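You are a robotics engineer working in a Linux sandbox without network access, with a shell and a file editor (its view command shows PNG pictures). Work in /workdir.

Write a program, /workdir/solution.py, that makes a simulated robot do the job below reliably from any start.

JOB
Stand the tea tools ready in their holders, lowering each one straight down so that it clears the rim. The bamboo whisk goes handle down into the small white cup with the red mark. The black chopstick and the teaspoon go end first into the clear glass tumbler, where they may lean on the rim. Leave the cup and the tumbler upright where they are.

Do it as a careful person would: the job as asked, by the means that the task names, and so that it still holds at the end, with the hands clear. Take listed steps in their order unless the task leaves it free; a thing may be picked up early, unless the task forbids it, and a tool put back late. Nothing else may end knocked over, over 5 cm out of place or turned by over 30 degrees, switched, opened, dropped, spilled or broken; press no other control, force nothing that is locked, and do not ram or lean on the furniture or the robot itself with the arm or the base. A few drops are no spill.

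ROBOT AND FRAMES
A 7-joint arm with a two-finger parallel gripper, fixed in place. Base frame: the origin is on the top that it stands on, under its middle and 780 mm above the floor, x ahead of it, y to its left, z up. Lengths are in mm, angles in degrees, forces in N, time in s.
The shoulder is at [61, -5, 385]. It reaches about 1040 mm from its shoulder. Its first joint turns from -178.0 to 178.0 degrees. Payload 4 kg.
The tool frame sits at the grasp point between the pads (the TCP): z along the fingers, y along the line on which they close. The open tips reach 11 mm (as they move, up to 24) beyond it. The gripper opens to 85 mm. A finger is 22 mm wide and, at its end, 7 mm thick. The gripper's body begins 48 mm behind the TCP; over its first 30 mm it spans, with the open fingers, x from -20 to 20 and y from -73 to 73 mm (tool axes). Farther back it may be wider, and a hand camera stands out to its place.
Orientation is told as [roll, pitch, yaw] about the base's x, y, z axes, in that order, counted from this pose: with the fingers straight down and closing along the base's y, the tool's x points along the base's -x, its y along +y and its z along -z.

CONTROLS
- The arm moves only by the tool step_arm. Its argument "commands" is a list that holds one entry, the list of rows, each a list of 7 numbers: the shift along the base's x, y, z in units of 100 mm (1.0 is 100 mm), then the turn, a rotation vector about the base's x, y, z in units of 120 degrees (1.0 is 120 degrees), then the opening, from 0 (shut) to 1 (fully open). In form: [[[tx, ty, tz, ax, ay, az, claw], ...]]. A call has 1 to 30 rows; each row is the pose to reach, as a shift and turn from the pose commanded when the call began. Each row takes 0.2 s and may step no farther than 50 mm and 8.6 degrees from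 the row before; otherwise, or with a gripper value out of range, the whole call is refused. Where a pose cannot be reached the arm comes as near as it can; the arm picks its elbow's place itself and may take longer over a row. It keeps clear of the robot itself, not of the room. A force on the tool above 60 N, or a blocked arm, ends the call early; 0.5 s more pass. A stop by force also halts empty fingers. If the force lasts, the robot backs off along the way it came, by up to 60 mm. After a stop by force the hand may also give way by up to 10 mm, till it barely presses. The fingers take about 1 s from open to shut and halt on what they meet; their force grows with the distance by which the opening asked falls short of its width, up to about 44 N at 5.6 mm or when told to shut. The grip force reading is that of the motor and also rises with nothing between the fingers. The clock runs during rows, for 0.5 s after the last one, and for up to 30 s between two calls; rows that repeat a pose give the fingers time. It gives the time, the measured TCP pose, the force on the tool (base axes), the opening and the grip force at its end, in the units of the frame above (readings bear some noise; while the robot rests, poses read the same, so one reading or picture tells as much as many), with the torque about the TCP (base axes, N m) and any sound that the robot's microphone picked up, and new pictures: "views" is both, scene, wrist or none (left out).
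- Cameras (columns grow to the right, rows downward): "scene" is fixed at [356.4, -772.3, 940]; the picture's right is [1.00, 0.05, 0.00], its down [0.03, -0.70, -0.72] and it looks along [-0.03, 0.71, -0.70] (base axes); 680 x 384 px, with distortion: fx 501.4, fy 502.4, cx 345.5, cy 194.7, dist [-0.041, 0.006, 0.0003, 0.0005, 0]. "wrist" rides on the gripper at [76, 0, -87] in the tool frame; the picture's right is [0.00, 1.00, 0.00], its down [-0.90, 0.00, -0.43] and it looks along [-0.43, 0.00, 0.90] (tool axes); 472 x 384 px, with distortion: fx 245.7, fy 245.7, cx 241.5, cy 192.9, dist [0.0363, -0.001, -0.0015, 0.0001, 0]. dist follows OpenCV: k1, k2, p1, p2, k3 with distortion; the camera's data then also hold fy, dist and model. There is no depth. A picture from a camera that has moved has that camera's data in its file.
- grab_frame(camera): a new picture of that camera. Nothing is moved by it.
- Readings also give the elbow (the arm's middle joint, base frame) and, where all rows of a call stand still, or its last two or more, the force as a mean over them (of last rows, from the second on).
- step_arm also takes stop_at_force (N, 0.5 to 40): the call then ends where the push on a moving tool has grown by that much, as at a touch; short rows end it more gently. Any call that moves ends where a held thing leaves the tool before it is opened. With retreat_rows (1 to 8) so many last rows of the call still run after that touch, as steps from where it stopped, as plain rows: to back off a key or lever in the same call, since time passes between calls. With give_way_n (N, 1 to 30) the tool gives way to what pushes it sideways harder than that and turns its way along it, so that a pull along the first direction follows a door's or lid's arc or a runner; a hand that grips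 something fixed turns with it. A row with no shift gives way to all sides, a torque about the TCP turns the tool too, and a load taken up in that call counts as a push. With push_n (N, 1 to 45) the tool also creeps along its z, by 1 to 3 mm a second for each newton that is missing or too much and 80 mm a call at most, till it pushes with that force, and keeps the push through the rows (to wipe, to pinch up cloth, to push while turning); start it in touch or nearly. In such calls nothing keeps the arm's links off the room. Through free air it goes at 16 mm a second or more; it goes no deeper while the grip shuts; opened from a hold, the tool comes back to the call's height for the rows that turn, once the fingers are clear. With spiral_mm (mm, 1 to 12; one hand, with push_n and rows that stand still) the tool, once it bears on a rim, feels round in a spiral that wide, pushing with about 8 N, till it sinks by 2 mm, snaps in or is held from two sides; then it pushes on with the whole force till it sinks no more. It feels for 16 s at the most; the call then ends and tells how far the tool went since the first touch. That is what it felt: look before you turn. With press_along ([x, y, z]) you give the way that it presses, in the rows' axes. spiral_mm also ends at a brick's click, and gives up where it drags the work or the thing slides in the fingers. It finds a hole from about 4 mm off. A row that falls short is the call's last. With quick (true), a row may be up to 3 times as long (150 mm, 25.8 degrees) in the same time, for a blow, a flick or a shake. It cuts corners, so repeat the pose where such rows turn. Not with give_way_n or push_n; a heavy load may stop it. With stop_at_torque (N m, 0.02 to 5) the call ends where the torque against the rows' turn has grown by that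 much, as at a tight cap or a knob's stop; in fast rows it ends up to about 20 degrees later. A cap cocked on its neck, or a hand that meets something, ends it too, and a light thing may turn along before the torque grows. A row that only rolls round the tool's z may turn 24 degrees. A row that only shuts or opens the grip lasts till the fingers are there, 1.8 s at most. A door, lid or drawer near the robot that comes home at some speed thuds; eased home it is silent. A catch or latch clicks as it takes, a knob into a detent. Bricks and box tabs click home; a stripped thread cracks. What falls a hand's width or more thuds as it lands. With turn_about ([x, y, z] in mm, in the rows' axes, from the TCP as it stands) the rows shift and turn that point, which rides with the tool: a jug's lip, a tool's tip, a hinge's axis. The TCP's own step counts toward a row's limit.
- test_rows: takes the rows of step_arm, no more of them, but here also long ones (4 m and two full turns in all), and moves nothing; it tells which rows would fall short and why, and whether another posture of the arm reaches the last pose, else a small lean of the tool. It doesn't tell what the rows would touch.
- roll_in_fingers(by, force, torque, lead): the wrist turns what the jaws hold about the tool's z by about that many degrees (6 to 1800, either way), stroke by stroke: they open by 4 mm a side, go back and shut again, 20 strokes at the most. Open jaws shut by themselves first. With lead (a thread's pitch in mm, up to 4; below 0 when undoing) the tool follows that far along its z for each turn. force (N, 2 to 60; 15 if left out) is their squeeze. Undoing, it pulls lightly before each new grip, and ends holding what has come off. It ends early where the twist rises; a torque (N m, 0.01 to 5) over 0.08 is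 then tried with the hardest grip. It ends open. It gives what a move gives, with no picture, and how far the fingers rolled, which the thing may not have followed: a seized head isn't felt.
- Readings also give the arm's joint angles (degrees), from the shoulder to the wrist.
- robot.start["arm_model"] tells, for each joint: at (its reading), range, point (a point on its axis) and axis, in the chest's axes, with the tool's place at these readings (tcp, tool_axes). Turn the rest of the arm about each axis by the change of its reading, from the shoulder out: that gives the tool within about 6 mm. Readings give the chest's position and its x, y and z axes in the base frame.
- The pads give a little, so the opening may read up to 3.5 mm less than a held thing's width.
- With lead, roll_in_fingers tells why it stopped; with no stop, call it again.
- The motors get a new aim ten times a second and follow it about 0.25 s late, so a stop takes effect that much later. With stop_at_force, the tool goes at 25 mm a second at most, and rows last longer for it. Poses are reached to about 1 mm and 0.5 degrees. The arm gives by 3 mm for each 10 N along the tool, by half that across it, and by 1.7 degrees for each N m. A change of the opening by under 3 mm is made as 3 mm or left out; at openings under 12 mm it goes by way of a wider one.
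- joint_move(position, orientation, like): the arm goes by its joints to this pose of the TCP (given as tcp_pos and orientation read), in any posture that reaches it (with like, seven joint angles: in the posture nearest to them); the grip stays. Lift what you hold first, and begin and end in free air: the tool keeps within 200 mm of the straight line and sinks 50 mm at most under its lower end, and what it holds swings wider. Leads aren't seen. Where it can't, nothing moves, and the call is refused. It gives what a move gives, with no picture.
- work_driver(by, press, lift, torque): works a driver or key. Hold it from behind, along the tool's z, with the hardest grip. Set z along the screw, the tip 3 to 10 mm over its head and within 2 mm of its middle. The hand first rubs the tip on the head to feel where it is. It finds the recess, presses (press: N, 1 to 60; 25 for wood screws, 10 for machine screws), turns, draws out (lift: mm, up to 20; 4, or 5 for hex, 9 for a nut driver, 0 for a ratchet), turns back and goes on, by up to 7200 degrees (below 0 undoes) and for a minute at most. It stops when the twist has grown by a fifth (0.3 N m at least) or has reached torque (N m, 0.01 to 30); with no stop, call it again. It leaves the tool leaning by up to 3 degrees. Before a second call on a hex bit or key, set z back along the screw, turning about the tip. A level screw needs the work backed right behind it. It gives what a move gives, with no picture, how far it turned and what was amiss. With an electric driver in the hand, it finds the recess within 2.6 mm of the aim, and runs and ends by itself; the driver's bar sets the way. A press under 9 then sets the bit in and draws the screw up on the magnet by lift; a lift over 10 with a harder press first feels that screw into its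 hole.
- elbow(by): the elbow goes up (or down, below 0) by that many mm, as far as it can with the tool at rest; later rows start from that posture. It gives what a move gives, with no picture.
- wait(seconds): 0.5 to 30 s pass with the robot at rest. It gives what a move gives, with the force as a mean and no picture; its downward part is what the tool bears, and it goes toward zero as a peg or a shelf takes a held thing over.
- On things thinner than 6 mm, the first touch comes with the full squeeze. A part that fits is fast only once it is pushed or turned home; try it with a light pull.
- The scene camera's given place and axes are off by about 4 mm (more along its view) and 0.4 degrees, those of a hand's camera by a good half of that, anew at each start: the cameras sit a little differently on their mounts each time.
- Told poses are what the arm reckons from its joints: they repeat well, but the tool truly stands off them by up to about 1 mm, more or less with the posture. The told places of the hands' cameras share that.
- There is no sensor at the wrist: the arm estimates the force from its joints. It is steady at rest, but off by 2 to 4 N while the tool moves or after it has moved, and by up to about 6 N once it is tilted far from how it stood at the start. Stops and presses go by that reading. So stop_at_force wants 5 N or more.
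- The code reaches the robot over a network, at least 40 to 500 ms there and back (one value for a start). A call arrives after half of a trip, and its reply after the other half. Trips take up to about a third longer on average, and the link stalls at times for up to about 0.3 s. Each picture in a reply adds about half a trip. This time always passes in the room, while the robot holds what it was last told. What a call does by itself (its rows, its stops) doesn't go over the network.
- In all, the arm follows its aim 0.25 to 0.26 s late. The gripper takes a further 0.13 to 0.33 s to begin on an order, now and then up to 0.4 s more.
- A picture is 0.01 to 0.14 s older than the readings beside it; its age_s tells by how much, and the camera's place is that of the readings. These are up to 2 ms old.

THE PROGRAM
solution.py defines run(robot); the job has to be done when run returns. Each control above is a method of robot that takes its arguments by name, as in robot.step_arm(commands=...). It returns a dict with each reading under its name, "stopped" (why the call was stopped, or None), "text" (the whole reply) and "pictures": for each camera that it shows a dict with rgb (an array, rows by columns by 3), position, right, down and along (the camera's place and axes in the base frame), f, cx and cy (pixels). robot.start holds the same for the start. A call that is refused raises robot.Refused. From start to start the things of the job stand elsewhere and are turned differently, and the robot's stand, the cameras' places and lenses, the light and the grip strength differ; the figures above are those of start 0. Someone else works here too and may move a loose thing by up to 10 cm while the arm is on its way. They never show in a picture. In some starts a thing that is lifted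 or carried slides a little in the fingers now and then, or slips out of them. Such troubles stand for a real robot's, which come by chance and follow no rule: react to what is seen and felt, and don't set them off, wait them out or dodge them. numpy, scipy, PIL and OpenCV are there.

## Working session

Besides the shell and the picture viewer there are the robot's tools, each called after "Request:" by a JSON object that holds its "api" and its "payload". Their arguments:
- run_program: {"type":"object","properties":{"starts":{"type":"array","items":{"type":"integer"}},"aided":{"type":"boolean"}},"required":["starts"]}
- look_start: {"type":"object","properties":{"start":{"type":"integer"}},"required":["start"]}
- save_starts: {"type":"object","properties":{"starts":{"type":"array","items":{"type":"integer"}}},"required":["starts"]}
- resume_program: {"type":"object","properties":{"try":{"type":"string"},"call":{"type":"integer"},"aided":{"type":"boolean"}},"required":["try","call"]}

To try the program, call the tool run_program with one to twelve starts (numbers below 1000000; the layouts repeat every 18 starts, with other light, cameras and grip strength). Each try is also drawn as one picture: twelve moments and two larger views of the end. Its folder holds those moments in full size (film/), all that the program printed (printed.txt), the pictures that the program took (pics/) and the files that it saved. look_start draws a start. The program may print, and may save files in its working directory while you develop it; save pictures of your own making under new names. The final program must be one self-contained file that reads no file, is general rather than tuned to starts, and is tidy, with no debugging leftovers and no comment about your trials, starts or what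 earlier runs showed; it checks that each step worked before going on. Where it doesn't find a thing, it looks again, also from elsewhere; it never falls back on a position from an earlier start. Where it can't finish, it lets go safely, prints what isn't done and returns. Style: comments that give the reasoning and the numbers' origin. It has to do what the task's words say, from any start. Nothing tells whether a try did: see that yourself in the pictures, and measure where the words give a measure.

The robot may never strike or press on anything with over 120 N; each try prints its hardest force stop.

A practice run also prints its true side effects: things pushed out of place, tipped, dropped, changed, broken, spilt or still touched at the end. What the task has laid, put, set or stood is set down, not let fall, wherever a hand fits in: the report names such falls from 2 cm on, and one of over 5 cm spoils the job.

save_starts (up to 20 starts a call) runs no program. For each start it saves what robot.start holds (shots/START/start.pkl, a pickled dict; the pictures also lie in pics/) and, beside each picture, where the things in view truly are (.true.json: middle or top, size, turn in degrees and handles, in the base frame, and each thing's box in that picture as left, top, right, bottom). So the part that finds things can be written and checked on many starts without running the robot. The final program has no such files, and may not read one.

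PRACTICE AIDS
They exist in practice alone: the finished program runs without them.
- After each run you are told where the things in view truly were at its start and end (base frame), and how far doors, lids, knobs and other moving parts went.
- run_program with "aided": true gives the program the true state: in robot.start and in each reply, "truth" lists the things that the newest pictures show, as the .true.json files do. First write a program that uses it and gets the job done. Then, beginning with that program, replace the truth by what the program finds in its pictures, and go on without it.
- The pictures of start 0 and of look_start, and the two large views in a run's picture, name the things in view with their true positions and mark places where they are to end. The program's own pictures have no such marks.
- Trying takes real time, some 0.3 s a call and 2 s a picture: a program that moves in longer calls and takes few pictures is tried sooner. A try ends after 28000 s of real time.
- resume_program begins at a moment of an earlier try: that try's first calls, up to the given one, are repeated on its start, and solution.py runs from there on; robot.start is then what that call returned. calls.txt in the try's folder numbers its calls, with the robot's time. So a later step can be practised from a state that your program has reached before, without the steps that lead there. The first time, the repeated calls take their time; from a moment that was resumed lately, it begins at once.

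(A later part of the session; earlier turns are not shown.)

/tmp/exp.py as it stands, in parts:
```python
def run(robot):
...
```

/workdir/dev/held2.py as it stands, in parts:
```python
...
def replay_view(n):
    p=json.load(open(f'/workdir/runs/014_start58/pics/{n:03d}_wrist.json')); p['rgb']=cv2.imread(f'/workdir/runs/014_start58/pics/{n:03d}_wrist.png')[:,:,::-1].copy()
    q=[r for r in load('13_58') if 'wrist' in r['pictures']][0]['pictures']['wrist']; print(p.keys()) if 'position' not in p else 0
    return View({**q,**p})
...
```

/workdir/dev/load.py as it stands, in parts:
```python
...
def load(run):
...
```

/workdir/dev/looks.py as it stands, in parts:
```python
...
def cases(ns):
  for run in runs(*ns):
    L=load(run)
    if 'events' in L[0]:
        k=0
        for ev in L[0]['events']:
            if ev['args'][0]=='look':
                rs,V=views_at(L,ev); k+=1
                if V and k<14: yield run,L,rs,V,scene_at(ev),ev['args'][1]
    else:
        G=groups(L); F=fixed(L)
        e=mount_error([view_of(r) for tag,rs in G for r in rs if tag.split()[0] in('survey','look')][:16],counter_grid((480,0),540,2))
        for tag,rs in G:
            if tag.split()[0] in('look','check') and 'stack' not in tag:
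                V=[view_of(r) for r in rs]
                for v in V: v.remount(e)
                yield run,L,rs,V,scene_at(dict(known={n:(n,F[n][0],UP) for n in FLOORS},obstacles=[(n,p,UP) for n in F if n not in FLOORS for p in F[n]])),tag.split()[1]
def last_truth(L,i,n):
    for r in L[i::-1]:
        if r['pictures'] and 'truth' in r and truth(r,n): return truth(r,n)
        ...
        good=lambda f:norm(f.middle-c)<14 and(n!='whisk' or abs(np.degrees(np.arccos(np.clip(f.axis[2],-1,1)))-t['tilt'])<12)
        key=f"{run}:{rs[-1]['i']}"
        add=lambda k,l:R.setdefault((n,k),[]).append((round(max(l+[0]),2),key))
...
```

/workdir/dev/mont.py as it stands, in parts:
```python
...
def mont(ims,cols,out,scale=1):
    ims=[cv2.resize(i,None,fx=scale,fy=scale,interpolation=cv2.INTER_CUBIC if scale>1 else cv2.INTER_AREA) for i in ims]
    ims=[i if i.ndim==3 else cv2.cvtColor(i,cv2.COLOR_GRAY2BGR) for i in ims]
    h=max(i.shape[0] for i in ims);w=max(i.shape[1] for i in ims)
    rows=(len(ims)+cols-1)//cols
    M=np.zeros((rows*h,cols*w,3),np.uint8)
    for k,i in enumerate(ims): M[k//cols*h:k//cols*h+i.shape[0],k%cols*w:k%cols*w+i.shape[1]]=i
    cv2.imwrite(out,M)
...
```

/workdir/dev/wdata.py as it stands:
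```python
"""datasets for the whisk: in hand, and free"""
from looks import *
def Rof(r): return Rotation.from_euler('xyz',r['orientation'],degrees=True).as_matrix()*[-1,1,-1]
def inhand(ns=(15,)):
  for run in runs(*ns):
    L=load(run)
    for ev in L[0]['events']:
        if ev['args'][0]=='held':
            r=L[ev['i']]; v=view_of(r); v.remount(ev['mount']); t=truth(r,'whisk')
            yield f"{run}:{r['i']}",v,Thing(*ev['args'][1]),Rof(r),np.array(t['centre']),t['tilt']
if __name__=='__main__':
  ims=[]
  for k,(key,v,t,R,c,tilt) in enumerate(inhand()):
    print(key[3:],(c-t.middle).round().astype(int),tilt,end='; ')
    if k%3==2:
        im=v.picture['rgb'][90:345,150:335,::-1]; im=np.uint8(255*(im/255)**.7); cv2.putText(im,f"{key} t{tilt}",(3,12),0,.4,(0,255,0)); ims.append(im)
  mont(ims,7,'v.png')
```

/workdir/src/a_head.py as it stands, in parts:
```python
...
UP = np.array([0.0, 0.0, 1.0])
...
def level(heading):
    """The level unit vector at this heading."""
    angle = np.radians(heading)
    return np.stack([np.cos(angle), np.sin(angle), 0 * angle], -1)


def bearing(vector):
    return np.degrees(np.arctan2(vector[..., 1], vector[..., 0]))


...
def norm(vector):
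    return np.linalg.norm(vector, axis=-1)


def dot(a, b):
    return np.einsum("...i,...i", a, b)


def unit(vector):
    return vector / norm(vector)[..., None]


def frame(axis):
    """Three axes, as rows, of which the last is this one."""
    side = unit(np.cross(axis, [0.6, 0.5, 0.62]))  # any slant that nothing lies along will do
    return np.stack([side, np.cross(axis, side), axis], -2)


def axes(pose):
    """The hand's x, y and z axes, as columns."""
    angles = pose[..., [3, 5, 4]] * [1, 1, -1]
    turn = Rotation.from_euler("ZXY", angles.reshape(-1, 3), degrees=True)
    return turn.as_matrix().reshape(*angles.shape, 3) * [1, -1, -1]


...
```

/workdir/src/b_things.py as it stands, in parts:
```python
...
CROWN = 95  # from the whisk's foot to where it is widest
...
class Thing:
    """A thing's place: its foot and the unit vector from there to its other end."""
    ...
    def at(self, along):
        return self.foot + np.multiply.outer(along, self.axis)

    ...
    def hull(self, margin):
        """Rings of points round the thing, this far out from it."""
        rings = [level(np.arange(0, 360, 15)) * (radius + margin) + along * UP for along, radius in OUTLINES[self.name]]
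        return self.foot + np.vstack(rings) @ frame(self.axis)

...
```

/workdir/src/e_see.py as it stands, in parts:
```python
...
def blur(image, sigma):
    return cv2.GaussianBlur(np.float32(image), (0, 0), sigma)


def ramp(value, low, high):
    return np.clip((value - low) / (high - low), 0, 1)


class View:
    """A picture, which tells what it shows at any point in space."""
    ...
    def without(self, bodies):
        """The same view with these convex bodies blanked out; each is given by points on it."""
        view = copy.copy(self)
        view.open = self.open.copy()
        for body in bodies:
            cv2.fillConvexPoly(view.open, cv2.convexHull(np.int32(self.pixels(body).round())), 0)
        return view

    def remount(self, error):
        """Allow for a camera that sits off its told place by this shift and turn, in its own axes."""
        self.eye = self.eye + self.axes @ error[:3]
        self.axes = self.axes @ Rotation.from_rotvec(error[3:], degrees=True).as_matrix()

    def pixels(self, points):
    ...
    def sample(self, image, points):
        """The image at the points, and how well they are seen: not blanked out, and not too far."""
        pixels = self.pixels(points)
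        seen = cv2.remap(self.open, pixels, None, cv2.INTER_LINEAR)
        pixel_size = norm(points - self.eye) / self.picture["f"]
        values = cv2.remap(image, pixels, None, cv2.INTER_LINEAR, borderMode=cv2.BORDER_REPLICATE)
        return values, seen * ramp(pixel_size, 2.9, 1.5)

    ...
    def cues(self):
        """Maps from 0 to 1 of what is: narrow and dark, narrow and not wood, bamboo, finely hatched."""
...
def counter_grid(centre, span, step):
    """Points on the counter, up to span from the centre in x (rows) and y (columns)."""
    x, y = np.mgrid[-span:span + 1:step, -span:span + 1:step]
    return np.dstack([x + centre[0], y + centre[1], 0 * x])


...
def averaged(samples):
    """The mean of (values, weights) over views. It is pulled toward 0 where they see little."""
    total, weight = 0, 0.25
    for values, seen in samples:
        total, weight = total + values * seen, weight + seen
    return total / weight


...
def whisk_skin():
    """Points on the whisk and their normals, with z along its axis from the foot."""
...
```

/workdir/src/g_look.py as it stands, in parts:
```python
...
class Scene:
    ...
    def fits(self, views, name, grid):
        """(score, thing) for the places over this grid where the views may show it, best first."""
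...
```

View /workdir/dev/v.png

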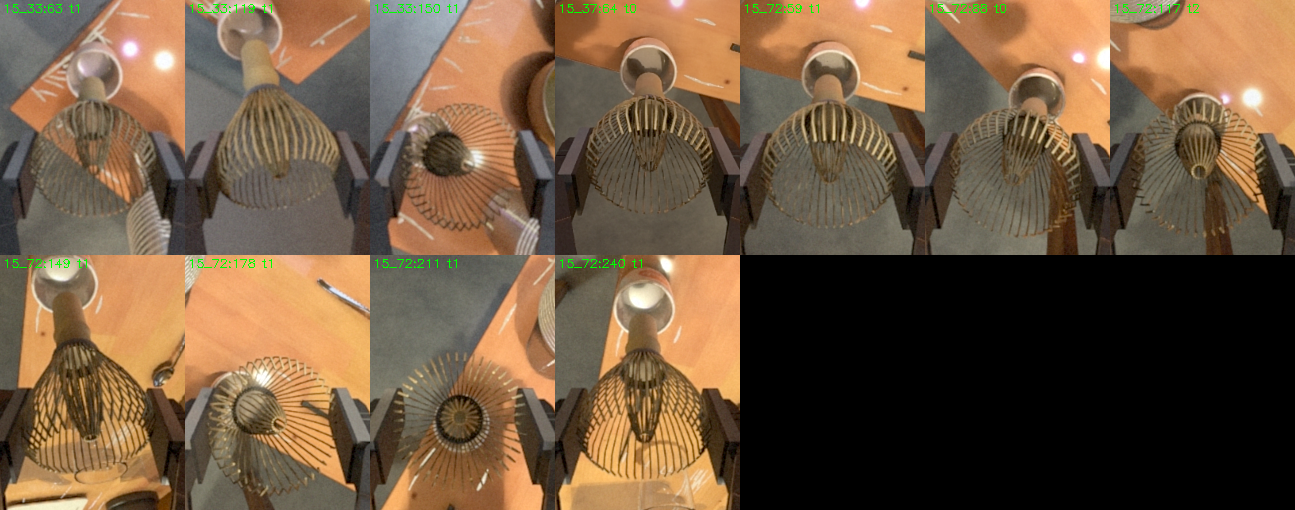

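```bash
cd /workdir/dev && export OMP_NUM_THREADS=1 OPENBLAS_NUM_THREADS=1 && cat > w1.py <<'E'
from wdata import *
def overlay(v,tool,lines,rings,k=3.0,box=(95,345,160,325)):
    im=cv2.resize(np.uint8(255*(v.rgb[:,:,::-1]/255)**.6),None,fx=k,fy=k,interpolation=cv2.INTER_CUBIC); F=frame(tool.axis); c=level(np.arange(0,361,10))
    P=lambda p:np.int32(((v.pixels(tool.foot+p@F)+.5)*k-.5)*8)
    for s,r in rings: cv2.polylines(im,[P(c*r+s*UP)],False,(0,255,0),1,cv2.LINE_AA,3)
    side=F@unit(np.cross(tool.axis,tool.middle-v.eye)); a0=bearing(side)
    for l in lines:
        l=np.array(l,float)
        for a in (a0,a0+180): cv2.polylines(im,[P(l[:,1:]*level(a)+l[:,:1]*UP)],False,(255,255,0),1,cv2.LINE_AA,3)
    return im[int(box[0]*k):int(box[1]*k),int(box[2]*k):int(box[3]*k)]
def true_pose(t,c,R):
    return Thing('whisk',c-54*UP,UP)
if __name__=='__main__':
  D={d[0][3:]:d for d in inhand()}; ims=[]
  for k in('72:149','33:119','72:211'):
    key,v,t,R,c,tilt=D[k]
    ims.append(overlay(v,true_pose(t,c,R),[((0,10.5),(52,11),(60,14),(75,23),(92,29),(105,26)),((62,10),(78,9),(96,2.5))],[(0,10.5),(55,13),(108,26),(96,2.5)]))
  mont(ims,3,'v.png')
E
python3 w1.py
```

```text
(no output)
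```

View /workdir/dev/v.png

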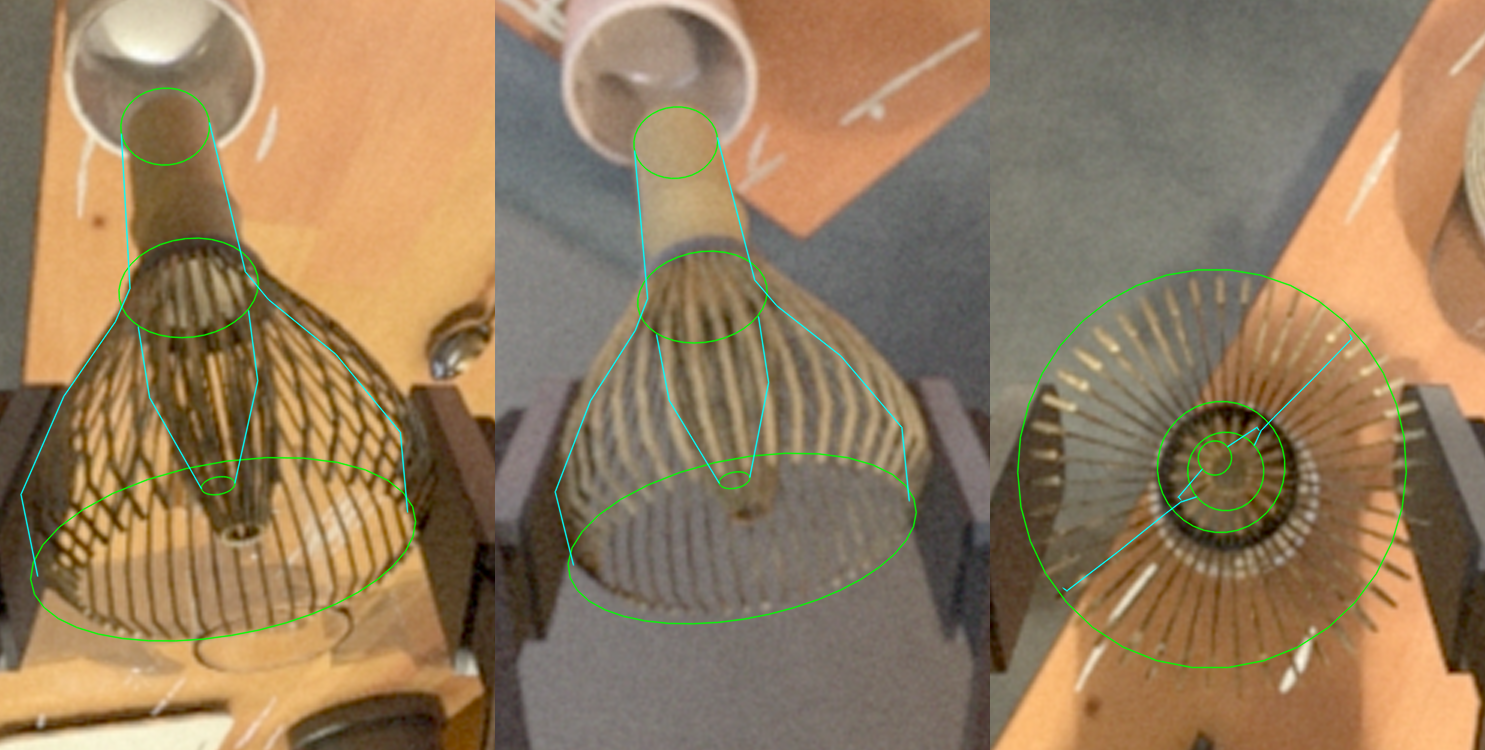

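```bash
cd /workdir/dev && export OMP_NUM_THREADS=1 OPENBLAS_NUM_THREADS=1 && cat > w2.py <<'E'
from w1 import *
def edges(v,sig=.6,win=1.0,eps=.012):
    dy,dx=np.gradient(blur(np.log(v.rgb+25),sig),axis=(0,1)); e=((dx+1j*dy)**2).sum(-1)
    return blur(np.dstack([e.real,e.imag]),win)/(blur(abs(e),win*1.5)+3*eps**2)[...,None]
def mer(line,n,k):
    line=np.array(line,float); s=np.linspace(line[0,0],line[-1,0],k+1); r=np.interp(s,*line.T); o=level((np.arange(n)+.5*np.arange(k)[:,None])*360/n)
    a=o*r[:-1,None,None]+s[:-1,None,None]*UP; b=o*r[1:,None,None]+s[1:,None,None]*UP; t=unit(b-a)
    return ((a+b)/2).reshape(-1,3),t.reshape(-1,3),np.cross(np.cross(UP,o),t).reshape(-1,3)
def ring(s,r,n,nz=0):
    o=level(np.arange(n)*360/n); return o*r+s*UP,np.cross(UP,o),unit(o+nz*UP)
def agree(v,P,T,feet,F):
    p=feet[:,None]+P@F; a=v.pixels(p); run=(v.pixels(p+T@F)-a)@np.complex64([1,1j])
    f=cv2.remap(v.E,a,None,cv2.INTER_LINEAR)@np.complex64([1,1j])
    return -(f*run.conj()**2).real/(abs(run)**2+1e-3),unit(v.eye-p)
def parts(v,M,feet,dirs):
    F=frame(dirs); out=[]
    for kind,(P,T,N) in M:
        g,s=agree(v,P,T,feet,F); c=dot(s,N@F)
        w={'all':lambda:1+0*c,'edge':lambda:np.exp(-(c/.25)**2),'face':lambda:ramp(c,-.3,0)}[kind]()+1e-3
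        out.append((g*w).sum(1)/(w.sum(1)+.5))
    return np.array(out).T
P0=dict(t0=12,t1=19,t2=26,t3=29,t4=26,te=108,u0=9,u1=8,u2=5,u3=2.5,ue=104,h0=10.5,h1=11,b0=52,b0r=12,b1=57,b1r=12,f=0)
def model(p):
    return [('all',mer(((57,p['t0']),(70,p['t1']),(84,p['t2']),(96,p['t3']),(p['te'],p['t4'])),30,10)),
            ('edge',mer(((57,p['t0']),(70,p['t1']),(84,p['t2']),(96,p['t3']),(p['te'],p['t4'])),30,10)),
            ('all',mer(((60,p['u0']),(75,p['u1']),(90,p['u2']),(p['ue'],p['u3'])),12,10)),
            ('edge',mer(((60,p['u0']),(75,p['u1']),(90,p['u2']),(p['ue'],p['u3'])),12,10)),
            ('edge',mer(((0,p['h0']),(50,p['h1'])),18,8)),
            ('face',ring(p['f'],p['h0'],24)),('face',ring(p['b0'],p['b0r'],24)),('all',ring(p['b1'],p['b1r'],24)),('all',ring(p['ue'],p['u3'],12))]
def fit(f,t,R,seed=0,n=60,sizes=4*.75**np.arange(10),turn=1.5):
    rnd=np.random.default_rng(seed)
    for size in sizes:
        sh,tu=rnd.normal(0,size,(2,n,3))*(np.arange(n)>0)[:,None]
        d=Rotation.from_rotvec(turn*tu,degrees=True).apply(t.axis); feet=t.at(CROWN)+(sh*[.6,.3,.6])@R.T-CROWN*d
        s=f(feet,d); t=Thing('whisk',feet[s.argmax()],d[s.argmax()])
    return s.max(),t
if __name__=='__main__':
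  D=list(inhand()); p=dict(P0)
  for d in D: d[1].E=edges(d[1])
  T=[true_pose(d[2],d[4],d[3]) for d in D]; W=np.array([2,1,1,1,1,.5,.5,.3,.5])
  for it in range(2):
    M=model(p)
    for i,d in enumerate(D):
        T[i]=fit(lambda feet,dirs:parts(d[1],M,feet,dirs)@W-.03*norm(feet+54*dirs-d[4])**2-.03*(np.degrees(np.arccos(dirs[:,2].clip(-1,1)))-d[5])**2,T[i],d[3],n=30,sizes=(2,1.5,1,.7,.5,.3),turn=.7)[1]
    tot=lambda p:np.mean([parts(d[1],M_,t.foot[None],t.axis[None])[0] for M_ in [model(p)] for d,t in zip(D,T)],0)
    for k in p:
        if k=='te': continue
        c=[(tot({**p,k:p[k]+dd})@W,dd) for dd in (-3,-2,-1,-.5,0,.5,1,2,3)]; p[k]+=max(c)[1]
    print(p,tot(p).round(2))
  pickle.dump((p,[(t.foot,t.axis) for t in T]),open('wcal.pkl','wb'))
  ims=[]
  for d,t in zip(D,T):
    if d[0][3:] in('72:149','33:63','72:178'):
      ims.append(overlay(d[1],t,[((0,p['h0']),(50,p['h1'])),((57,p['t0']),(70,p['t1']),(84,p['t2']),(96,p['t3']),(p['te'],p['t4'])),((60,p['u0']),(75,p['u1']),(90,p['u2']),(p['ue'],p['u3']))],[(p['f'],p['h0']),(p['b0'],p['b0r']),(p['b1'],p['b1r']),(108,p['t4']),(p['ue'],p['u3'])]))
  mont(ims,3,'v.png')
E
time python3 w2.py
```

```text
{'t0': 15, 't1': 20, 't2': 25.5, 't3': 28.5, 't4': 26, 'te': 108, 'u0': 8, 'u1': 7.5, 'u2': 5.5, 'u3': 2.5, 'ue': 104, 'h0': 10.0, 'h1': 12, 'b0': 52, 'b0r': 12, 'b1': 54, 'b1r': 13, 'f': 0} [0.42 0.36 0.5  0.51 0.51 0.43 0.55 0.32 0.29]
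{'t0': 15.5, 't1': 20, 't2': 25.5, 't3': 28.5, 't4': 26, 'te': 108, 'u0': 9, 'u1': 7.5, 'u2': 5.5, 'u3': 2.5, 'ue': 104, 'h0': 10.0, 'h1': 12, 'b0': 52, 'b0r': 12.5, 'b1': 53, 'b1r': 12.5, 'f': 0} [0.44 0.38 0.5  0.5  0.52 0.47 0.58 0.34 0.35]
real	0m14.753s
user	0m14.654s
sys	0m0.100s
```

View /workdir/dev/v.png

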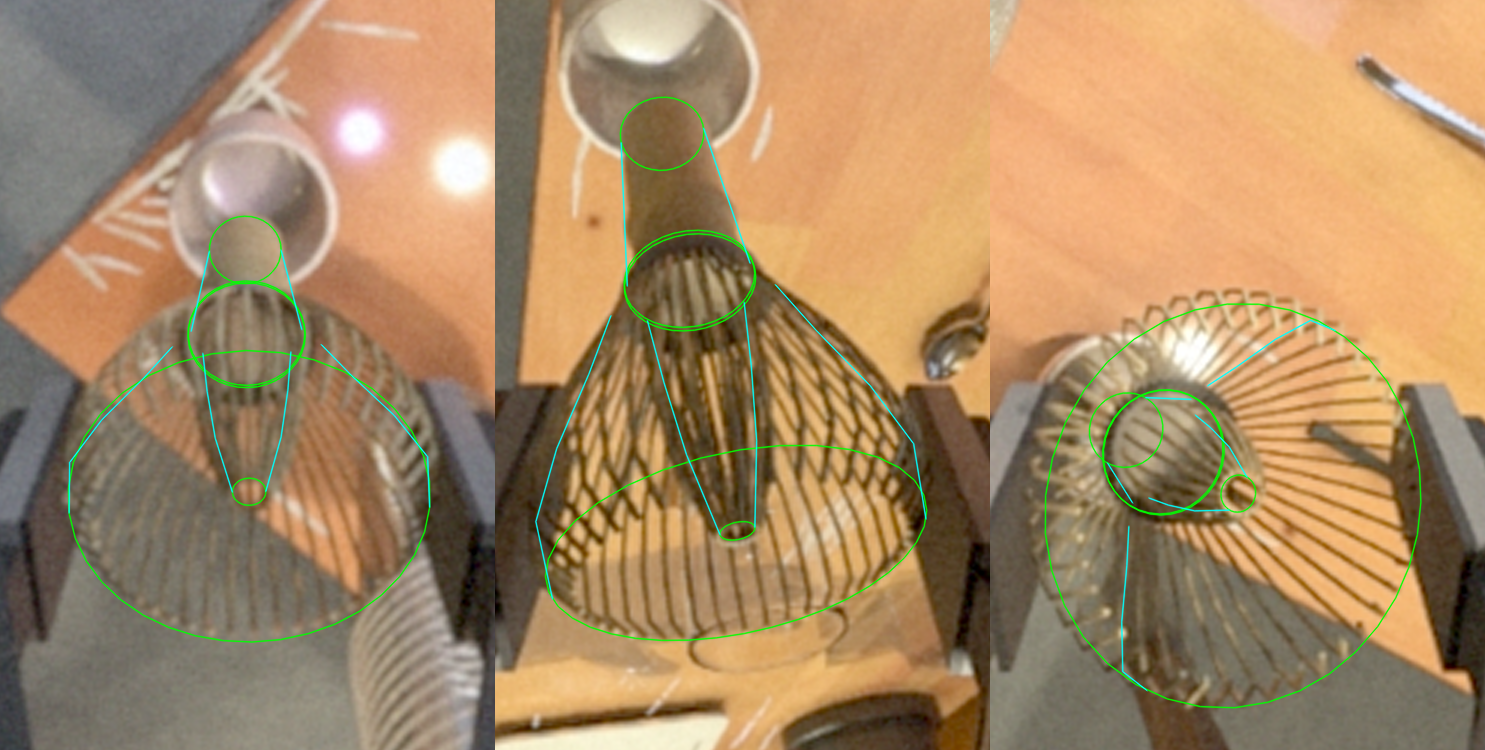

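```bash
cd /workdir/dev && export OMP_NUM_THREADS=1 OPENBLAS_NUM_THREADS=1 && cat > w3.py <<'E'
from w2 import *
import json
TIN=((57,14.5),(70,20),(84,25.5),(96,28.5),(108,26)); TUF=((60,9),(75,8),(90,5.5),(104,2.5))
M=[('all',mer(TIN,30,10)),('edge',mer(TIN,30,10)),('all',mer(TUF,12,10)),('edge',mer(TUF,12,10)),('edge',mer(((0,10),(50,11.5)),18,8)),('face',ring(0,10,24)),('face',ring(52,12.5,24)),('all',ring(53,12.5,24)),('all',ring(104,2.5,12)),
   ('all',mer(((110,26),(116,24)),30,2))]
def slid():
    L=load('13_58'); q=[r for r in L if 'wrist' in r['pictures']][0]['pictures']['wrist']
    for n,tcp,yaw,c,tilt in((98,[379.6,-268.9,129.8],-40,[382,-270,84],1),(99,[615.9,-362.1,188.9],-44,[624,-358,148],11),(100,[668.3,-315.2,169],-45,[676,-311,128],11)):
        p=json.load(open(f'/workdir/runs/014_start58/pics/{n:03d}_wrist.json')); p['rgb']=cv2.imread(f'/workdir/runs/014_start58/pics/{n:03d}_wrist.png')[:,:,::-1].copy()
        v=View({**q,**p}); v.remount(L[0]['events'][0]['mount']); yield f'13_58:{n}',v,Thing('whisk',np.array(tcp)-100*UP,UP),axes(np.r_[0,0,0,yaw,0,0.]),np.array(c),tilt
if __name__=='__main__':
  D=list(inhand()); T=[Thing('whisk',*t) for t in pickle.load(open('wcal.pkl','rb'))[1]]; S=list(slid())
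  for d in D+S: d[1].E=edges(d[1])
  for W in ([2,1,1,1,1,.5,.5,.3,.5,0],[2,0,1,0,1,.5,.5,0,0,0],[4,0,1,0,1,.5,0,.5,.5,0],[4,0,1,0,1,.5,0,.5,.5,-1],[4,0,1.5,0,.7,.3,.4,0,.2,-.7]):
    rnd=np.random.default_rng(1); E=[];t0=time.time()
    for d,t in zip(D,T):
        ax=Rotation.from_rotvec(12*level(rnd.uniform(0,360)),degrees=True).apply(UP); t0_=Thing('whisk',d[2].at(CROWN)+d[3]@(rnd.normal(0,3.5,3)*[1,0,1])-CROWN*ax,ax)
        s,f=fit(lambda feet,dirs:parts(d[1],M,feet,dirs)@W/sum(W),t0_,d[3],n=60,sizes=5*.8**np.arange(12))
        E.append((norm((f.foot-t.foot)[:2]),np.degrees(np.arccos(f.axis@t.axis)),abs(f.foot[2]-t.foot[2]),s))
    E=np.array(E); print(W,'med',np.median(E,0).round(1),'worst foot',np.sort(E[:,0])[-5:].round(1),[D[i][0][3:] for i in np.argsort(E[:,0])[-3:]],'z',E[:,2].max().round(1),'s',E[:,3].min().round(2),f"{(time.time()-t0)/len(D):.2f}s")
    for d in S:
        s,f=fit(lambda feet,dirs:parts(d[1],M,feet,dirs)@W/sum(W),d[2],d[3],n=60,sizes=5*.8**np.arange(12)); print(f"   {s:.2f} {(f.middle-d[4]).round()} {np.degrees(np.arccos(f.axis[2])):.0f}/{d[5]}",end='')
    print()
E
time python3 w3.py
```

```text
[2, 1, 1, 1, 1, 0.5, 0.5, 0.3, 0.5, 0] med [1.9 1.5 4.  0.4] worst foot [ 8.4 12.6 12.8 20.8 22.1] ['33:146', '72:115', '72:57'] z 12.3 s 0.26 0.10s
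   0.50 [-1.  1.  1.] 2/1   0.56 [-3.  1. -5.] 12/11   0.56 [-3.  1. -3.] 12/11
[2, 0, 1, 0, 1, 0.5, 0.5, 0, 0, 0] med [2.  2.7 4.5 0.5] worst foot [11.9 12.7 18.7 19.8 22.9] ['37:62', '72:115', '72:57'] z 14.2 s 0.25 0.10s
   0.57 [-1.  1.  1.] 1/1   0.62 [-3.  1. -3.] 12/11   0.61 [-2.  1. -3.] 12/11
[4, 0, 1, 0, 1, 0.5, 0, 0.5, 0.5, 0] med [1.9 2.  4.1 0.4] worst foot [12.9 13.6 13.9 17.7 20.4] ['72:84', '33:63', '72:115'] z 9.0 s 0.29 0.10s
   0.49 [-0.  0.  4.] 1/1   0.54 [-3.  1. -5.] 12/11   0.54 [-2.  1. -3.] 12/11
[4, 0, 1, 0, 1, 0.5, 0, 0.5, 0.5, -1] med [1.9 2.6 4.  0.5] worst foot [13.4 17.8 19.  19.4 23. ] ['72:115', '37:62', '72:84'] z 12.6 s 0.32 0.09s
   0.54 [-0. -0.  4.] 1/1   0.62 [-3.  1. -5.] 12/11   0.61 [-2.  0. -3.] 12/11
[4, 0, 1.5, 0, 0.7, 0.3, 0.4, 0, 0.2, -0.7] med [1.9 2.3 3.8 0.5] worst foot [10.2 11.2 18.7 19.6 22.7] ['72:115', '72:84', '33:63'] z 11.8 s 0.34 0.09s
   0.61 [-2.  1. -2.] 1/1   0.62 [-3.  0. -3.] 11/11   0.63 [-3.  1. -4.] 12/11
real	0m18.520s
user	0m18.412s
sys	0m0.104s
```

```bash
cd /workdir/dev && export OMP_NUM_THREADS=1 OPENBLAS_NUM_THREADS=1 && cat > w4.py <<'E'
from w3 import *
def swarm(f,t,R,n=240,keep=12,sizes=5*.72**np.arange(9),seed=0):
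    rnd=np.random.default_rng(seed); X=np.zeros((1,6))
    for size in sizes:
        X=np.vstack([X,X[np.arange(n)%len(X)]+rnd.normal(0,size,(n,6))*[.7,.3,.7,1.6,1.6,1.6]])
        d=Rotation.from_rotvec(X[:,3:],degrees=True).apply(t.axis); feet=t.at(CROWN)+X[:,:3]@R.T-CROWN*d
        s=f(feet,d)-PR*norm(X[:,:3]*[1,2,1])**2; o=np.argsort(-s)[:keep]; X=X[o]
    return s[o[0]],Thing('whisk',feet[o].mean(0),unit(d[o].mean(0)))
if __name__=='__main__':
  D=list(inhand()); T=[Thing('whisk',*t) for t in pickle.load(open('wcal.pkl','rb'))[1]]; S=list(slid())
  for W,PR,ed in (([2,1,1,1,1,.5,.5,.3,.5,0],0,{}),([2,1,1,1,1,.5,.5,.3,.5,0],.0003,{}),([3,0,1.5,0,1,.5,.5,0,0,0],.0003,{}),([3,0,1.5,0,1,.5,.5,0,0,-.7],.0003,{}),([3,0,1.5,0,1,.5,.5,0,0,0],.0003,dict(win=.7,eps=.008)),([3,0,1.5,0,1,.5,.5,0,0,0],.0003,dict(win=1.5,eps=.008))):
    for d in D+S: d[1].E=edges(d[1],**ed)
    rnd=np.random.default_rng(1); E=[];t0=time.time(); M_=[m for m,w in zip(M,W) if w]; W_=[w for w in W if w]
    for d,t in zip(D,T):
        ax=Rotation.from_rotvec(12*level(rnd.uniform(0,360)),degrees=True).apply(UP); t0_=Thing('whisk',d[2].at(CROWN)+d[3]@(rnd.normal(0,3.5,3)*[1,0,1])-CROWN*ax,ax)
        s,f=swarm(lambda feet,dirs:parts(d[1],M_,feet,dirs)@W_/sum(W),t0_,d[3])
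        E.append((norm((f.foot-t.foot)[:2]),np.degrees(np.arccos(f.axis@t.axis)),abs(f.foot[2]-t.foot[2]),s))
    E=np.array(E); print(W,PR,ed,'med',np.median(E,0).round(1),'worst foot',np.sort(E[:,0])[-5:].round(1),[D[i][0][3:] for i in np.argsort(E[:,0])[-3:]],'ang,z',E[:,1:3].max(0).round(1),'s',E[:,3].min().round(2),f"{(time.time()-t0)/len(D):.2f}s")
    for d in S:
        s,f=swarm(lambda feet,dirs:parts(d[1],M_,feet,dirs)@W_/sum(W),d[2],d[3]); print(f"   {s:.2f} {(f.middle-d[4]).round()} {np.degrees(np.arccos(f.axis[2])):.0f}/{d[5]}",end='')
    print()
E
time python3 w4.py
```

```text
[2, 1, 1, 1, 1, 0.5, 0.5, 0.3, 0.5, 0] 0 {} med [1.  1.1 1.7 0.5] worst foot [ 7.6  7.8  8.7 19.5 20.2] ['72:84', '72:117', '72:115'] ang,z [20.1 14.4] s 0.33 0.27s
   0.56 [-4.  1. -4.] 2/1   0.57 [-3.  1. -4.] 12/11   0.56 [-2.  1. -3.] 11/11
[2, 1, 1, 1, 1, 0.5, 0.5, 0.3, 0.5, 0] 0.0003 {} med [0.9 0.9 1.3 0.4] worst foot [ 6.   6.9  8.5 20.1 20.1] ['33:146', '72:84', '72:115'] ang,z [20.   9.3] s 0.29 0.25s
   0.55 [-4.  0. -3.] 2/1   0.57 [-3.  1. -3.] 11/11   0.56 [-2.  1. -3.] 12/11
[3, 0, 1.5, 0, 1, 0.5, 0.5, 0, 0, 0] 0.0003 {} med [1.2 1.2 3.1 0.5] worst foot [ 6.2  7.5  8.6 12.4 19.9] ['72:176', '33:146', '72:115'] ang,z [20.   6.5] s 0.3 0.15s
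   0.58 [-4.  0. -4.] 2/1   0.61 [-3.  1. -4.] 11/11   0.60 [-3.  2. -5.] 11/11
[3, 0, 1.5, 0, 1, 0.5, 0.5, 0, 0, -0.7] 0.0003 {} med [0.8 1.5 2.5 0.5] worst foot [ 6.1  6.8  7.3  9.9 19.2] ['72:176', '33:146', '72:115'] ang,z [19.3  6.5] s 0.31 0.16s
   0.64 [-2.  2. -4.] 1/1   0.68 [-3.  1. -4.] 11/11   0.66 [-3.  2. -6.] 11/11
[3, 0, 1.5, 0, 1, 0.5, 0.5, 0, 0, 0] 0.0003 {'win': 0.7, 'eps': 0.008} med [1.2 1.5 2.4 0.5] worst foot [ 6.6  8.9  9.6 17.8 20. ] ['72:176', '72:117', '72:115'] ang,z [20.   7.7] s 0.31 0.14s
   0.58 [-3. -0. -1.] 2/1   0.60 [-3.  1. -5.] 11/11   0.59 [-3.  3. -7.] 12/11
[3, 0, 1.5, 0, 1, 0.5, 0.5, 0, 0, 0] 0.0003 {'win': 1.5, 'eps': 0.008} med [1.3 1.3 2.  0.5] worst foot [ 7.3 11.1 11.4 19.4 20.3] ['72:207', '72:117', '72:115'] ang,z [20.  10.5] s 0.29 0.14s
   0.59 [-4.  0. -4.] 2/1   0.62 [-3.  1. -5.] 11/11   0.60 [-2.  2. -4.] 11/11
real	0m42.538s
user	0m42.423s
sys	0m0.104s
```

```bash
cd /workdir/dev && export OMP_NUM_THREADS=1 OPENBLAS_NUM_THREADS=1 && cat > w5.py <<'E'
import w4
from w4 import *
w4.PR=.0003
D=list(inhand()); T=[Thing('whisk',*t) for t in pickle.load(open('wcal.pkl','rb'))[1]]; W=[3,0,1.5,0,1,.5,.5,0,0,-.7]; ims=[]
for d,t in zip(D,T):
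    if d[0][3:] in('72:115','33:146','72:84'):
        d[1].E=edges(d[1]); F=[swarm(lambda feet,dirs:parts(d[1],M,feet,dirs)@W/sum(W),d[2],d[3],seed=s) for s in range(4)]
        print(d[0],[(round(s,2),round(norm(f.foot-t.foot))) for s,f in F],parts(d[1],M,t.foot[None],t.axis[None]).round(2))
        f=max(F,key=lambda f:f[0])[1]
        ims.append(overlay(d[1],f,[((0,10),(50,11.5)),TUF],[(0,10),(52,12.5),(108,26),(104,2.5)],k=2.5))
mont(ims,3,'v.png')
E
time python3 w5.py
```

```text
15_33:146 [(np.float64(0.41), 16), (np.float64(0.4), 10), (np.float64(0.41), 14), (np.float64(0.4), 10)] [[ 0.31  0.14  0.38  0.38  0.41 -0.24  0.34  0.34  0.46  0.04]]
15_72:84 [(np.float64(0.42), 4), (np.float64(0.41), 1), (np.float64(0.41), 1), (np.float64(0.41), 2)] [[0.21 0.08 0.53 0.51 0.37 0.81 0.32 0.14 0.37 0.2 ]]
15_72:115 [(np.float64(0.48), 3), (np.float64(0.48), 2), (np.float64(0.48), 4), (np.float64(0.48), 4)] [[0.38 0.17 0.44 0.42 0.32 0.3  0.79 0.64 0.16 0.11]]
real	0m4.080s
user	0m3.913s
sys	0m0.164s
```

View /workdir/dev/v.png

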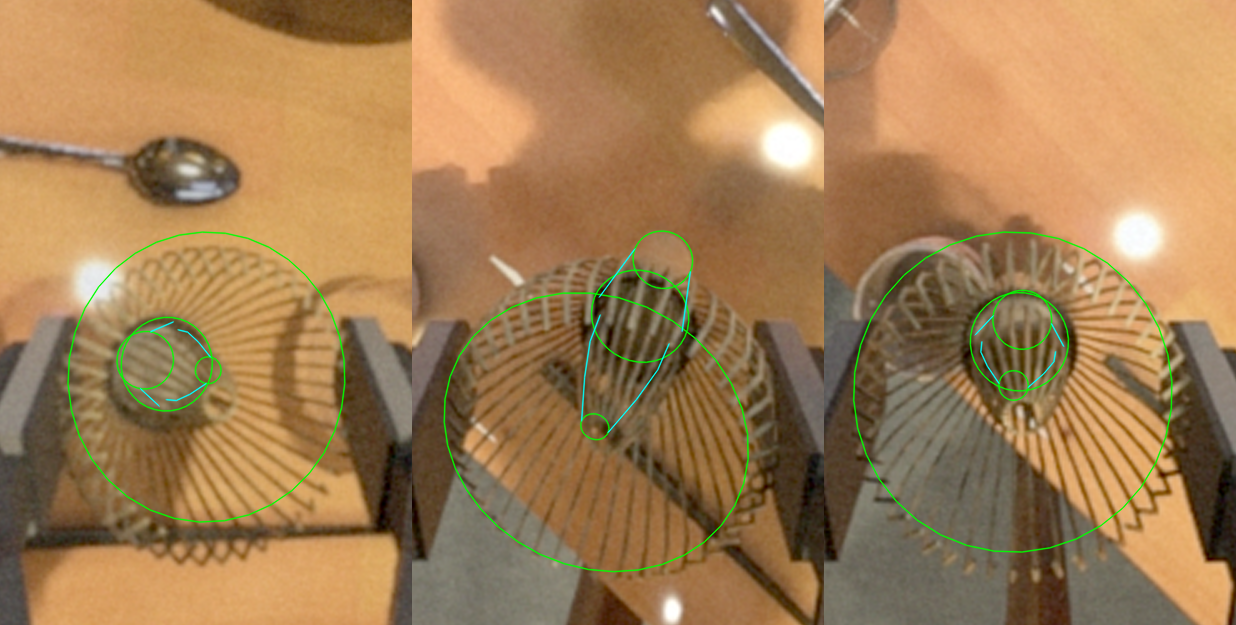

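```bash
cd /workdir/dev && export OMP_NUM_THREADS=1 OPENBLAS_NUM_THREADS=1 && cat > w6.py <<'E'
import w4
from w4 import *
def outline(v,feet,dirs,margin=2):
    points,normals=whisk_skin(); k=points[:,2]>60; points,normals=points[k].copy(),normals[k].copy(); 
    rim=ring(108,26,24); top=points[:,2]>107; points=np.vstack([points[~top],rim[0]]); normals=np.vstack([normals[~top],rim[2]]); isrim=points[:,2]>107
    F=frame(dirs); p=feet[:,None]+points@F; n=normals@F; s=unit(v.eye-p); c=dot(s,n)
    w=np.where(isrim,ramp(c,.1,-.1),np.exp(-(c/.25)**2))
    (a,sa),(b,sb)=v.sample(v.H,p-margin*n),v.sample(v.H,p+margin*n); w=w*sa*sb
    return ((a-b)*w).sum(1)/(w.sum(1)+2)
if __name__=='__main__':
  D=list(inhand()); T=[Thing('whisk',*t) for t in pickle.load(open('wcal.pkl','rb'))[1]]; S=list(slid())
  for W,w4.PR,wo,mg in (([3,0,1.5,0,1,.5,.5,0,0,0],.0003,1.5,2),([3,0,1.5,0,1,.5,.5,0,0,0],.0003,3,2),([3,0,1.5,0,1,.5,.5,0,0,0],.0003,3,3),([3,0,1.5,0,1,0,.5,0,0,0],.0003,3,2),([3,0,3,0,1,0,.5,0,0,0],.0003,3,2),([3,0,0,0,1,0,.5,0,0,0],.0003,3,2)):
    for d in D+S: d[1].E=edges(d[1]); d[1].H=np.ascontiguousarray(d[1].cues[...,3])
    rnd=np.random.default_rng(1); E=[];t0=time.time(); M_=[m for m,w in zip(M,W) if w]; W_=[w for w in W if w]
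    sc=lambda v:lambda feet,dirs:(parts(v,M_,feet,dirs)@W_+wo*outline(v,feet,dirs,mg))/(sum(W)+wo)
    for d,t in zip(D,T):
        ax=Rotation.from_rotvec(12*level(rnd.uniform(0,360)),degrees=True).apply(UP); t0_=Thing('whisk',d[2].at(CROWN)+d[3]@(rnd.normal(0,3.5,3)*[1,0,1])-CROWN*ax,ax)
        s,f=swarm(sc(d[1]),t0_,d[3])
        E.append((norm((f.foot-t.foot)[:2]),np.degrees(np.arccos(f.axis@t.axis)),abs(f.foot[2]-t.foot[2]),s))
    E=np.array(E); print(W_,wo,mg,'med',np.median(E,0).round(1),'worst foot',np.sort(E[:,0])[-5:].round(1),[D[i][0][3:] for i in np.argsort(E[:,0])[-3:]],'ang,z',E[:,1:3].max(0).round(1),'s',E[:,3].min().round(2),f"{(time.time()-t0)/len(D):.2f}s")
    for d in S:
        s,f=swarm(sc(d[1]),d[2],d[3]); print(f"   {s:.2f} {(f.middle-d[4]).round()} {np.degrees(np.arccos(f.axis[2])):.0f}/{d[5]}",end='')
    print()
E
time python3 w6.py
```

```text
[3, 1.5, 1, 0.5, 0.5] 1.5 2 med [0.8 1.6 1.  0.5] worst foot [ 6.1  9.4  9.4 17.8 19.4] ['33:150', '72:88', '72:115'] ang,z [19.2  6.6] s 0.29 0.21s
   0.60 [-1. -0. -1.] 1/1   0.60 [-2.  0. -2.] 11/11   0.60 [-2.  1. -2.] 11/11
[3, 1.5, 1, 0.5, 0.5] 3 2 med [1.  1.5 1.3 0.5] worst foot [ 6.9  7.1  9.5  9.5 18. ] ['33:146', '33:150', '72:88'] ang,z [10.5  4.9] s 0.31 0.18s
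   0.63 [-1. -0. -1.] 1/1   0.60 [-2.  0. -2.] 11/11   0.61 [-1. -0. -1.] 11/11
[3, 1.5, 1, 0.5, 0.5] 3 3 med [1.2 1.3 2.1 0.5] worst foot [ 5.3  6.4  6.7  9.4 17.9] ['33:146', '33:150', '72:88'] ang,z [10.3  6.8] s 0.34 0.18s
   0.64 [-1. -0.  0.] 1/1   0.62 [-2.  0. -3.] 11/11   0.63 [-1.  0. -1.] 11/11
[3, 1.5, 1, 0.5] 3 2 med [2.  2.  1.9 0.5] worst foot [ 4.5  4.8  5.7  6.1 14.6] ['33:146', '33:148', '72:84'] ang,z [9.3 5.6] s 0.35 0.17s
   0.63 [-1. -0. -1.] 1/1   0.58 [-2. -0. -2.] 11/11   0.59 [-1.  0. -1.] 11/11
[3, 3, 1, 0.5] 3 2 med [2.3 2.1 1.4 0.5] worst foot [ 4.4  4.5  4.7  6.4 14.6] ['72:147', '33:148', '72:84'] ang,z [9.  5.8] s 0.33 0.21s
   0.63 [-1. -0. -1.] 1/1   0.58 [-2. -0. -2.] 11/11   0.60 [-1.  0. -1.] 11/11
[3, 1, 0.5] 3 2 med [1.4 1.6 1.1 0.5] worst foot [ 4.5  4.5  5.7  9.8 14.1] ['33:146', '72:88', '72:84'] ang,z [8.9 5.2] s 0.38 0.17s
   0.63 [-2.  0. -1.] 1/1   0.58 [-2. -0. -1.] 11/11   0.59 [-1. -0. -1.] 11/11
real	0m43.504s
user	0m43.103s
sys	0m0.364s
```

```bash
cd /workdir/dev && export OMP_NUM_THREADS=1 OPENBLAS_NUM_THREADS=1 && cat > w7.py <<'E'
import w4, common
from w4 import *
PROF=np.array(((0,10),(50,11.5),(53,12.5),(70,20),(84,25.5),(96,28.5),(108,26)),float)
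@cache
def skin():
    along=np.array([0,7,16,25,34,43,52,61,69,77,85,93,101,108.]); r=lambda s:np.interp(s,*PROF.T)
    along,ang=np.broadcast_arrays(along[:,None],np.arange(0,360,18)+9*np.arange(len(along))[:,None]); along,o=along.reshape(-1,1),level(ang.ravel())
    m=unit(4*UP+o*(r(along+2)-r(along-2))); c=np.cross(UP,o)
    return o*r(along)+along*UP,np.cross(c,m),np.where(np.isin(along,(0,52,108)),c,m)
NAMES_=['tines','h_edge','b_edge','b_dark','c_hatch_o','c_bamb_o','c_dark_o','h_bamb_o','h_fill','c_fill']
def measures(views,feet,dirs,margin):
    P,N,T=skin(); s=P[:,2]; F=frame(dirs); p,n,t=feet[:,None]+P@F,N@F,T@F; end=(s==108)*1.-(s==0); h,b,c=s<50,s==52,s>52; out=[]
    for v in views:
        if not hasattr(v,'E'): v.E=edges(v)
        sight=unit(v.eye-p); facing=dot(sight,n)
        on=np.where(end,ramp(facing*np.sign(end*dot(sight,dirs[:,None])),.1,-.1),np.exp(-(facing/.25)**2))
        (a,sa),(z,sz),(m,_),(e,_)=v.sample(v.cues,p-margin*n),v.sample(v.cues,p+margin*n),v.sample(v.cues,p+2*dirs[:,None]),v.sample(v.E,p); seen=sa*sz
        run=(v.pixels(p+t)-v.pixels(p))@np.complex64([1,1j]); g=-((e@np.complex64([1,1j]))*run.conj()**2).real/(abs(run)**2+1e-3); d=a-z; fb=b*ramp(facing,-.5,0)
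        X=np.stack([g,g,g,m[...,0],d[...,3],d[...,2],d[...,0],d[...,2],a[...,2],a[...,3]]); Wt=np.stack(np.broadcast_arrays(c&(s<108),h*on,fb,fb,c*on,c*on,c*on,h*on,h,c))
        ws=(Wt*seen).sum(-1); out.append(((X*Wt*seen).sum(-1)/(ws+1e-6),ws/(Wt.sum(-1)+1)))
    return averaged(out).T
def old(views,feet,dirs,margin,f=whisk_scores): return f(views,feet,dirs,margin)
def wcases(ns):
    for run,L,rs,V,sc,what in cases(ns):
        if what in('whisk','cup'):
            t=last_truth(L,rs[-1]['i'],'whisk'); yield f"{run}:{rs[-1]['i']}",V,sc,what,np.array(t['centre'],float),t['tilt']
if __name__=='__main__':
  W=np.array([3,1.5,.5,1,1.5,.5,.5,1.5,0,0]); common.whisk_scores=lambda *a:measures(*a)@W/W.sum(); out=[]
  for key,V,sc,what,c,tilt in wcases([*map(int,sys.argv[2:])]):
    for v in V: v.E=edges(v); v.cues
    ctr=c if what=='whisk' else sc.known['cup'].foot; V2=[v.without(t.hull(1) for t in sc.obstacles) for v in V]
    for s,f in sc.fits(V,'whisk',counter_grid(ctr,200,2)):
        out.append((key,what,c,tilt,f.foot,f.axis,measures(V2,f.foot[None],f.axis[None],2.5)[0],old(V2,f.foot[None],f.axis[None],2.5)[0]))
  pickle.dump(out,open(sys.argv[1],'wb'))
E
sed -i 's/if V and k<14/if V and k<18/' looks.py
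(time python3 w7.py wa.pkl 7 9 10) > o1.txt 2>&1 & (time python3 w7.py wb.pkl 12 13 15) > o2.txt 2>&1; wait; tail -4 o1.txt o2.txt
```

```text
tail: option used in invalid context -- 4
```

```bash
cd /workdir/dev && export OMP_NUM_THREADS=1 OPENBLAS_NUM_THREADS=1 && cat o1.txt o2.txt | tail -12; cat > w8.py <<'E'
from w7 import *
R=sum([pickle.load(open(f,'rb')) for f in('wa.pkl','wb.pkl')],[]); G={}
for key,what,c,tilt,foot,axis,m,o in R:
    f=Thing('whisk',foot,axis); d=norm(f.middle-c); good=d<8 and abs(np.degrees(np.arccos(np.clip(axis[2],-1,1)))-tilt)<10
    G.setdefault(key,dict(what=what,tilt=tilt,c=c,true=[],near=[],far=[]))['true' if good else 'near' if d<60 else 'far'].append(np.r_[m,o])
kind=lambda g:'inv' if g['tilt']>170 else 'lying' if g['tilt']>60 else 'lean' if g['tilt']>10 else 'cup' if g['c'][2]>57 else 'up'
print(NAMES_)
for k in('up','cup','inv','lying','lean'):
    X=np.array([g['true'][0] for g in G.values() if kind(g)==k and g['true']]); print(k,len(X),np.median(X,0).round(2),'\n   min',np.percentile(X,5,axis=0).round(2))
for k in('near','far'):
    X=np.array(sum([g[k][:2] for g in G.values()],[])); print(k,len(X),np.median(X,0).round(2),'\n   max',np.percentile(X,97,axis=0).round(2))
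def rep(name,f):
    tr=sorted((round(max([f(x) for x in g['true']]+[0]),2),k,kind(g)) for k,g in G.items() if g['what']=='whisk')
    fa=sorted(((round(max([f(x) for x in g['far']]+[0]),2),k) for k,g in G.items()),reverse=True)
    ne=sorted(((round(max([f(x) for x in g['near']]+[0])/max([f(x) for x in g['true']]),2),k,kind(g)) for k,g in G.items() if g['true'] and g['what']=='whisk'),reverse=True)
    P=lambda l:' '.join(':'.join(map(str,x)) for x in l[:5]); print(name,'med',tr[len(tr)//2][0],'\n  true',P(tr),'\n  far',P(fa),'\n  near',P(ne))
if __name__=='__main__':
  W=np.array([3,1.5,.5,1,1.5,.5,.5,1.5,0,0,0]); rep('old',lambda x:x[-1]); rep('sum',lambda x:x@W/W.sum())
E
python3 w8.py
```

```text
real	2m46.178s
user	2m41.817s
sys	0m2.763s

real	4m36.447s
user	4m30.864s
sys	0m6.358s
['tines', 'h_edge', 'b_edge', 'b_dark', 'c_hatch_o', 'c_bamb_o', 'c_dark_o', 'h_bamb_o', 'h_fill', 'c_fill']
up 54 [0.09 0.22 0.22 0.51 0.44 0.23 0.06 0.19 0.5  0.81 0.33] 
   min [ 0.01  0.09  0.02  0.36  0.23  0.09 -0.01  0.02  0.16  0.28  0.14]
cup 20 [-0.01  0.29  0.01  0.47  0.33  0.24 -0.05  0.23  0.84  0.87  0.29] 
   min [-0.08  0.13 -0.11  0.36  0.16  0.15 -0.1   0.17  0.61  0.33  0.16]
inv 9 [0.11 0.48 0.45 0.53 0.18 0.05 0.13 0.43 0.69 0.59 0.2 ] 
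   min [0.1  0.46 0.43 0.46 0.05 0.02 0.05 0.4  0.64 0.13 0.08]
lying 8 [ 0.41  0.74  0.59  0.79  0.32  0.4  -0.07  0.39  0.64  0.87  0.77] 
   min [ 0.38  0.71  0.53  0.63  0.31  0.33 -0.1   0.33  0.58  0.83  0.66]
lean 18 [0.21 0.48 0.44 0.61 0.39 0.27 0.06 0.29 0.82 0.82 0.48] 
   min [ 0.12  0.4   0.33  0.5   0.33  0.25 -0.01  0.23  0.8   0.81  0.33]
near 189 [0.08 0.2  0.19 0.42 0.08 0.06 0.04 0.11 0.41 0.48 0.04] 
   max [0.3  0.38 0.53 0.7  0.21 0.18 0.22 0.29 0.82 0.75 0.15]
far 262 [0.25 0.36 0.08 0.23 0.05 0.02 0.05 0.09 0.21 0.13 0.01] 
   max [0.44 0.57 0.49 0.69 0.17 0.14 0.21 0.33 0.73 0.43 0.06]
old med 0.34 
  true 0:10_54:95:cup 0:10_59:73:cup 0:12_33:224:cup 0:15_33:184:inv 0:15_33:225:inv 
  far 0.09:9_39:44 0.09:13_49:47 0.08:9_37:121 0.08:7_31:54 0.08:13_58:49 
  near 0.8:9_43:92:cup 0.55:10_56:73:cup 0.46:9_41:94:cup 0.44:7_33:55:up 0.42:15_33:78:up
sum med 0.23 
  true 0:10_54:95:cup 0:10_59:73:cup 0:12_33:224:cup 0:15_33:184:inv 0:15_33:225:inv 
  far 0.26:13_49:176 0.25:13_58:91 0.25:13_58:79 0.25:12_33:224 0.24:7_33:70 
  near 1.21:12_33:184:cup 1.04:12_33:76:cup 0.94:13_61:110:cup 0.94:12_46:183:cup 0.93:12_33:230:cup
```

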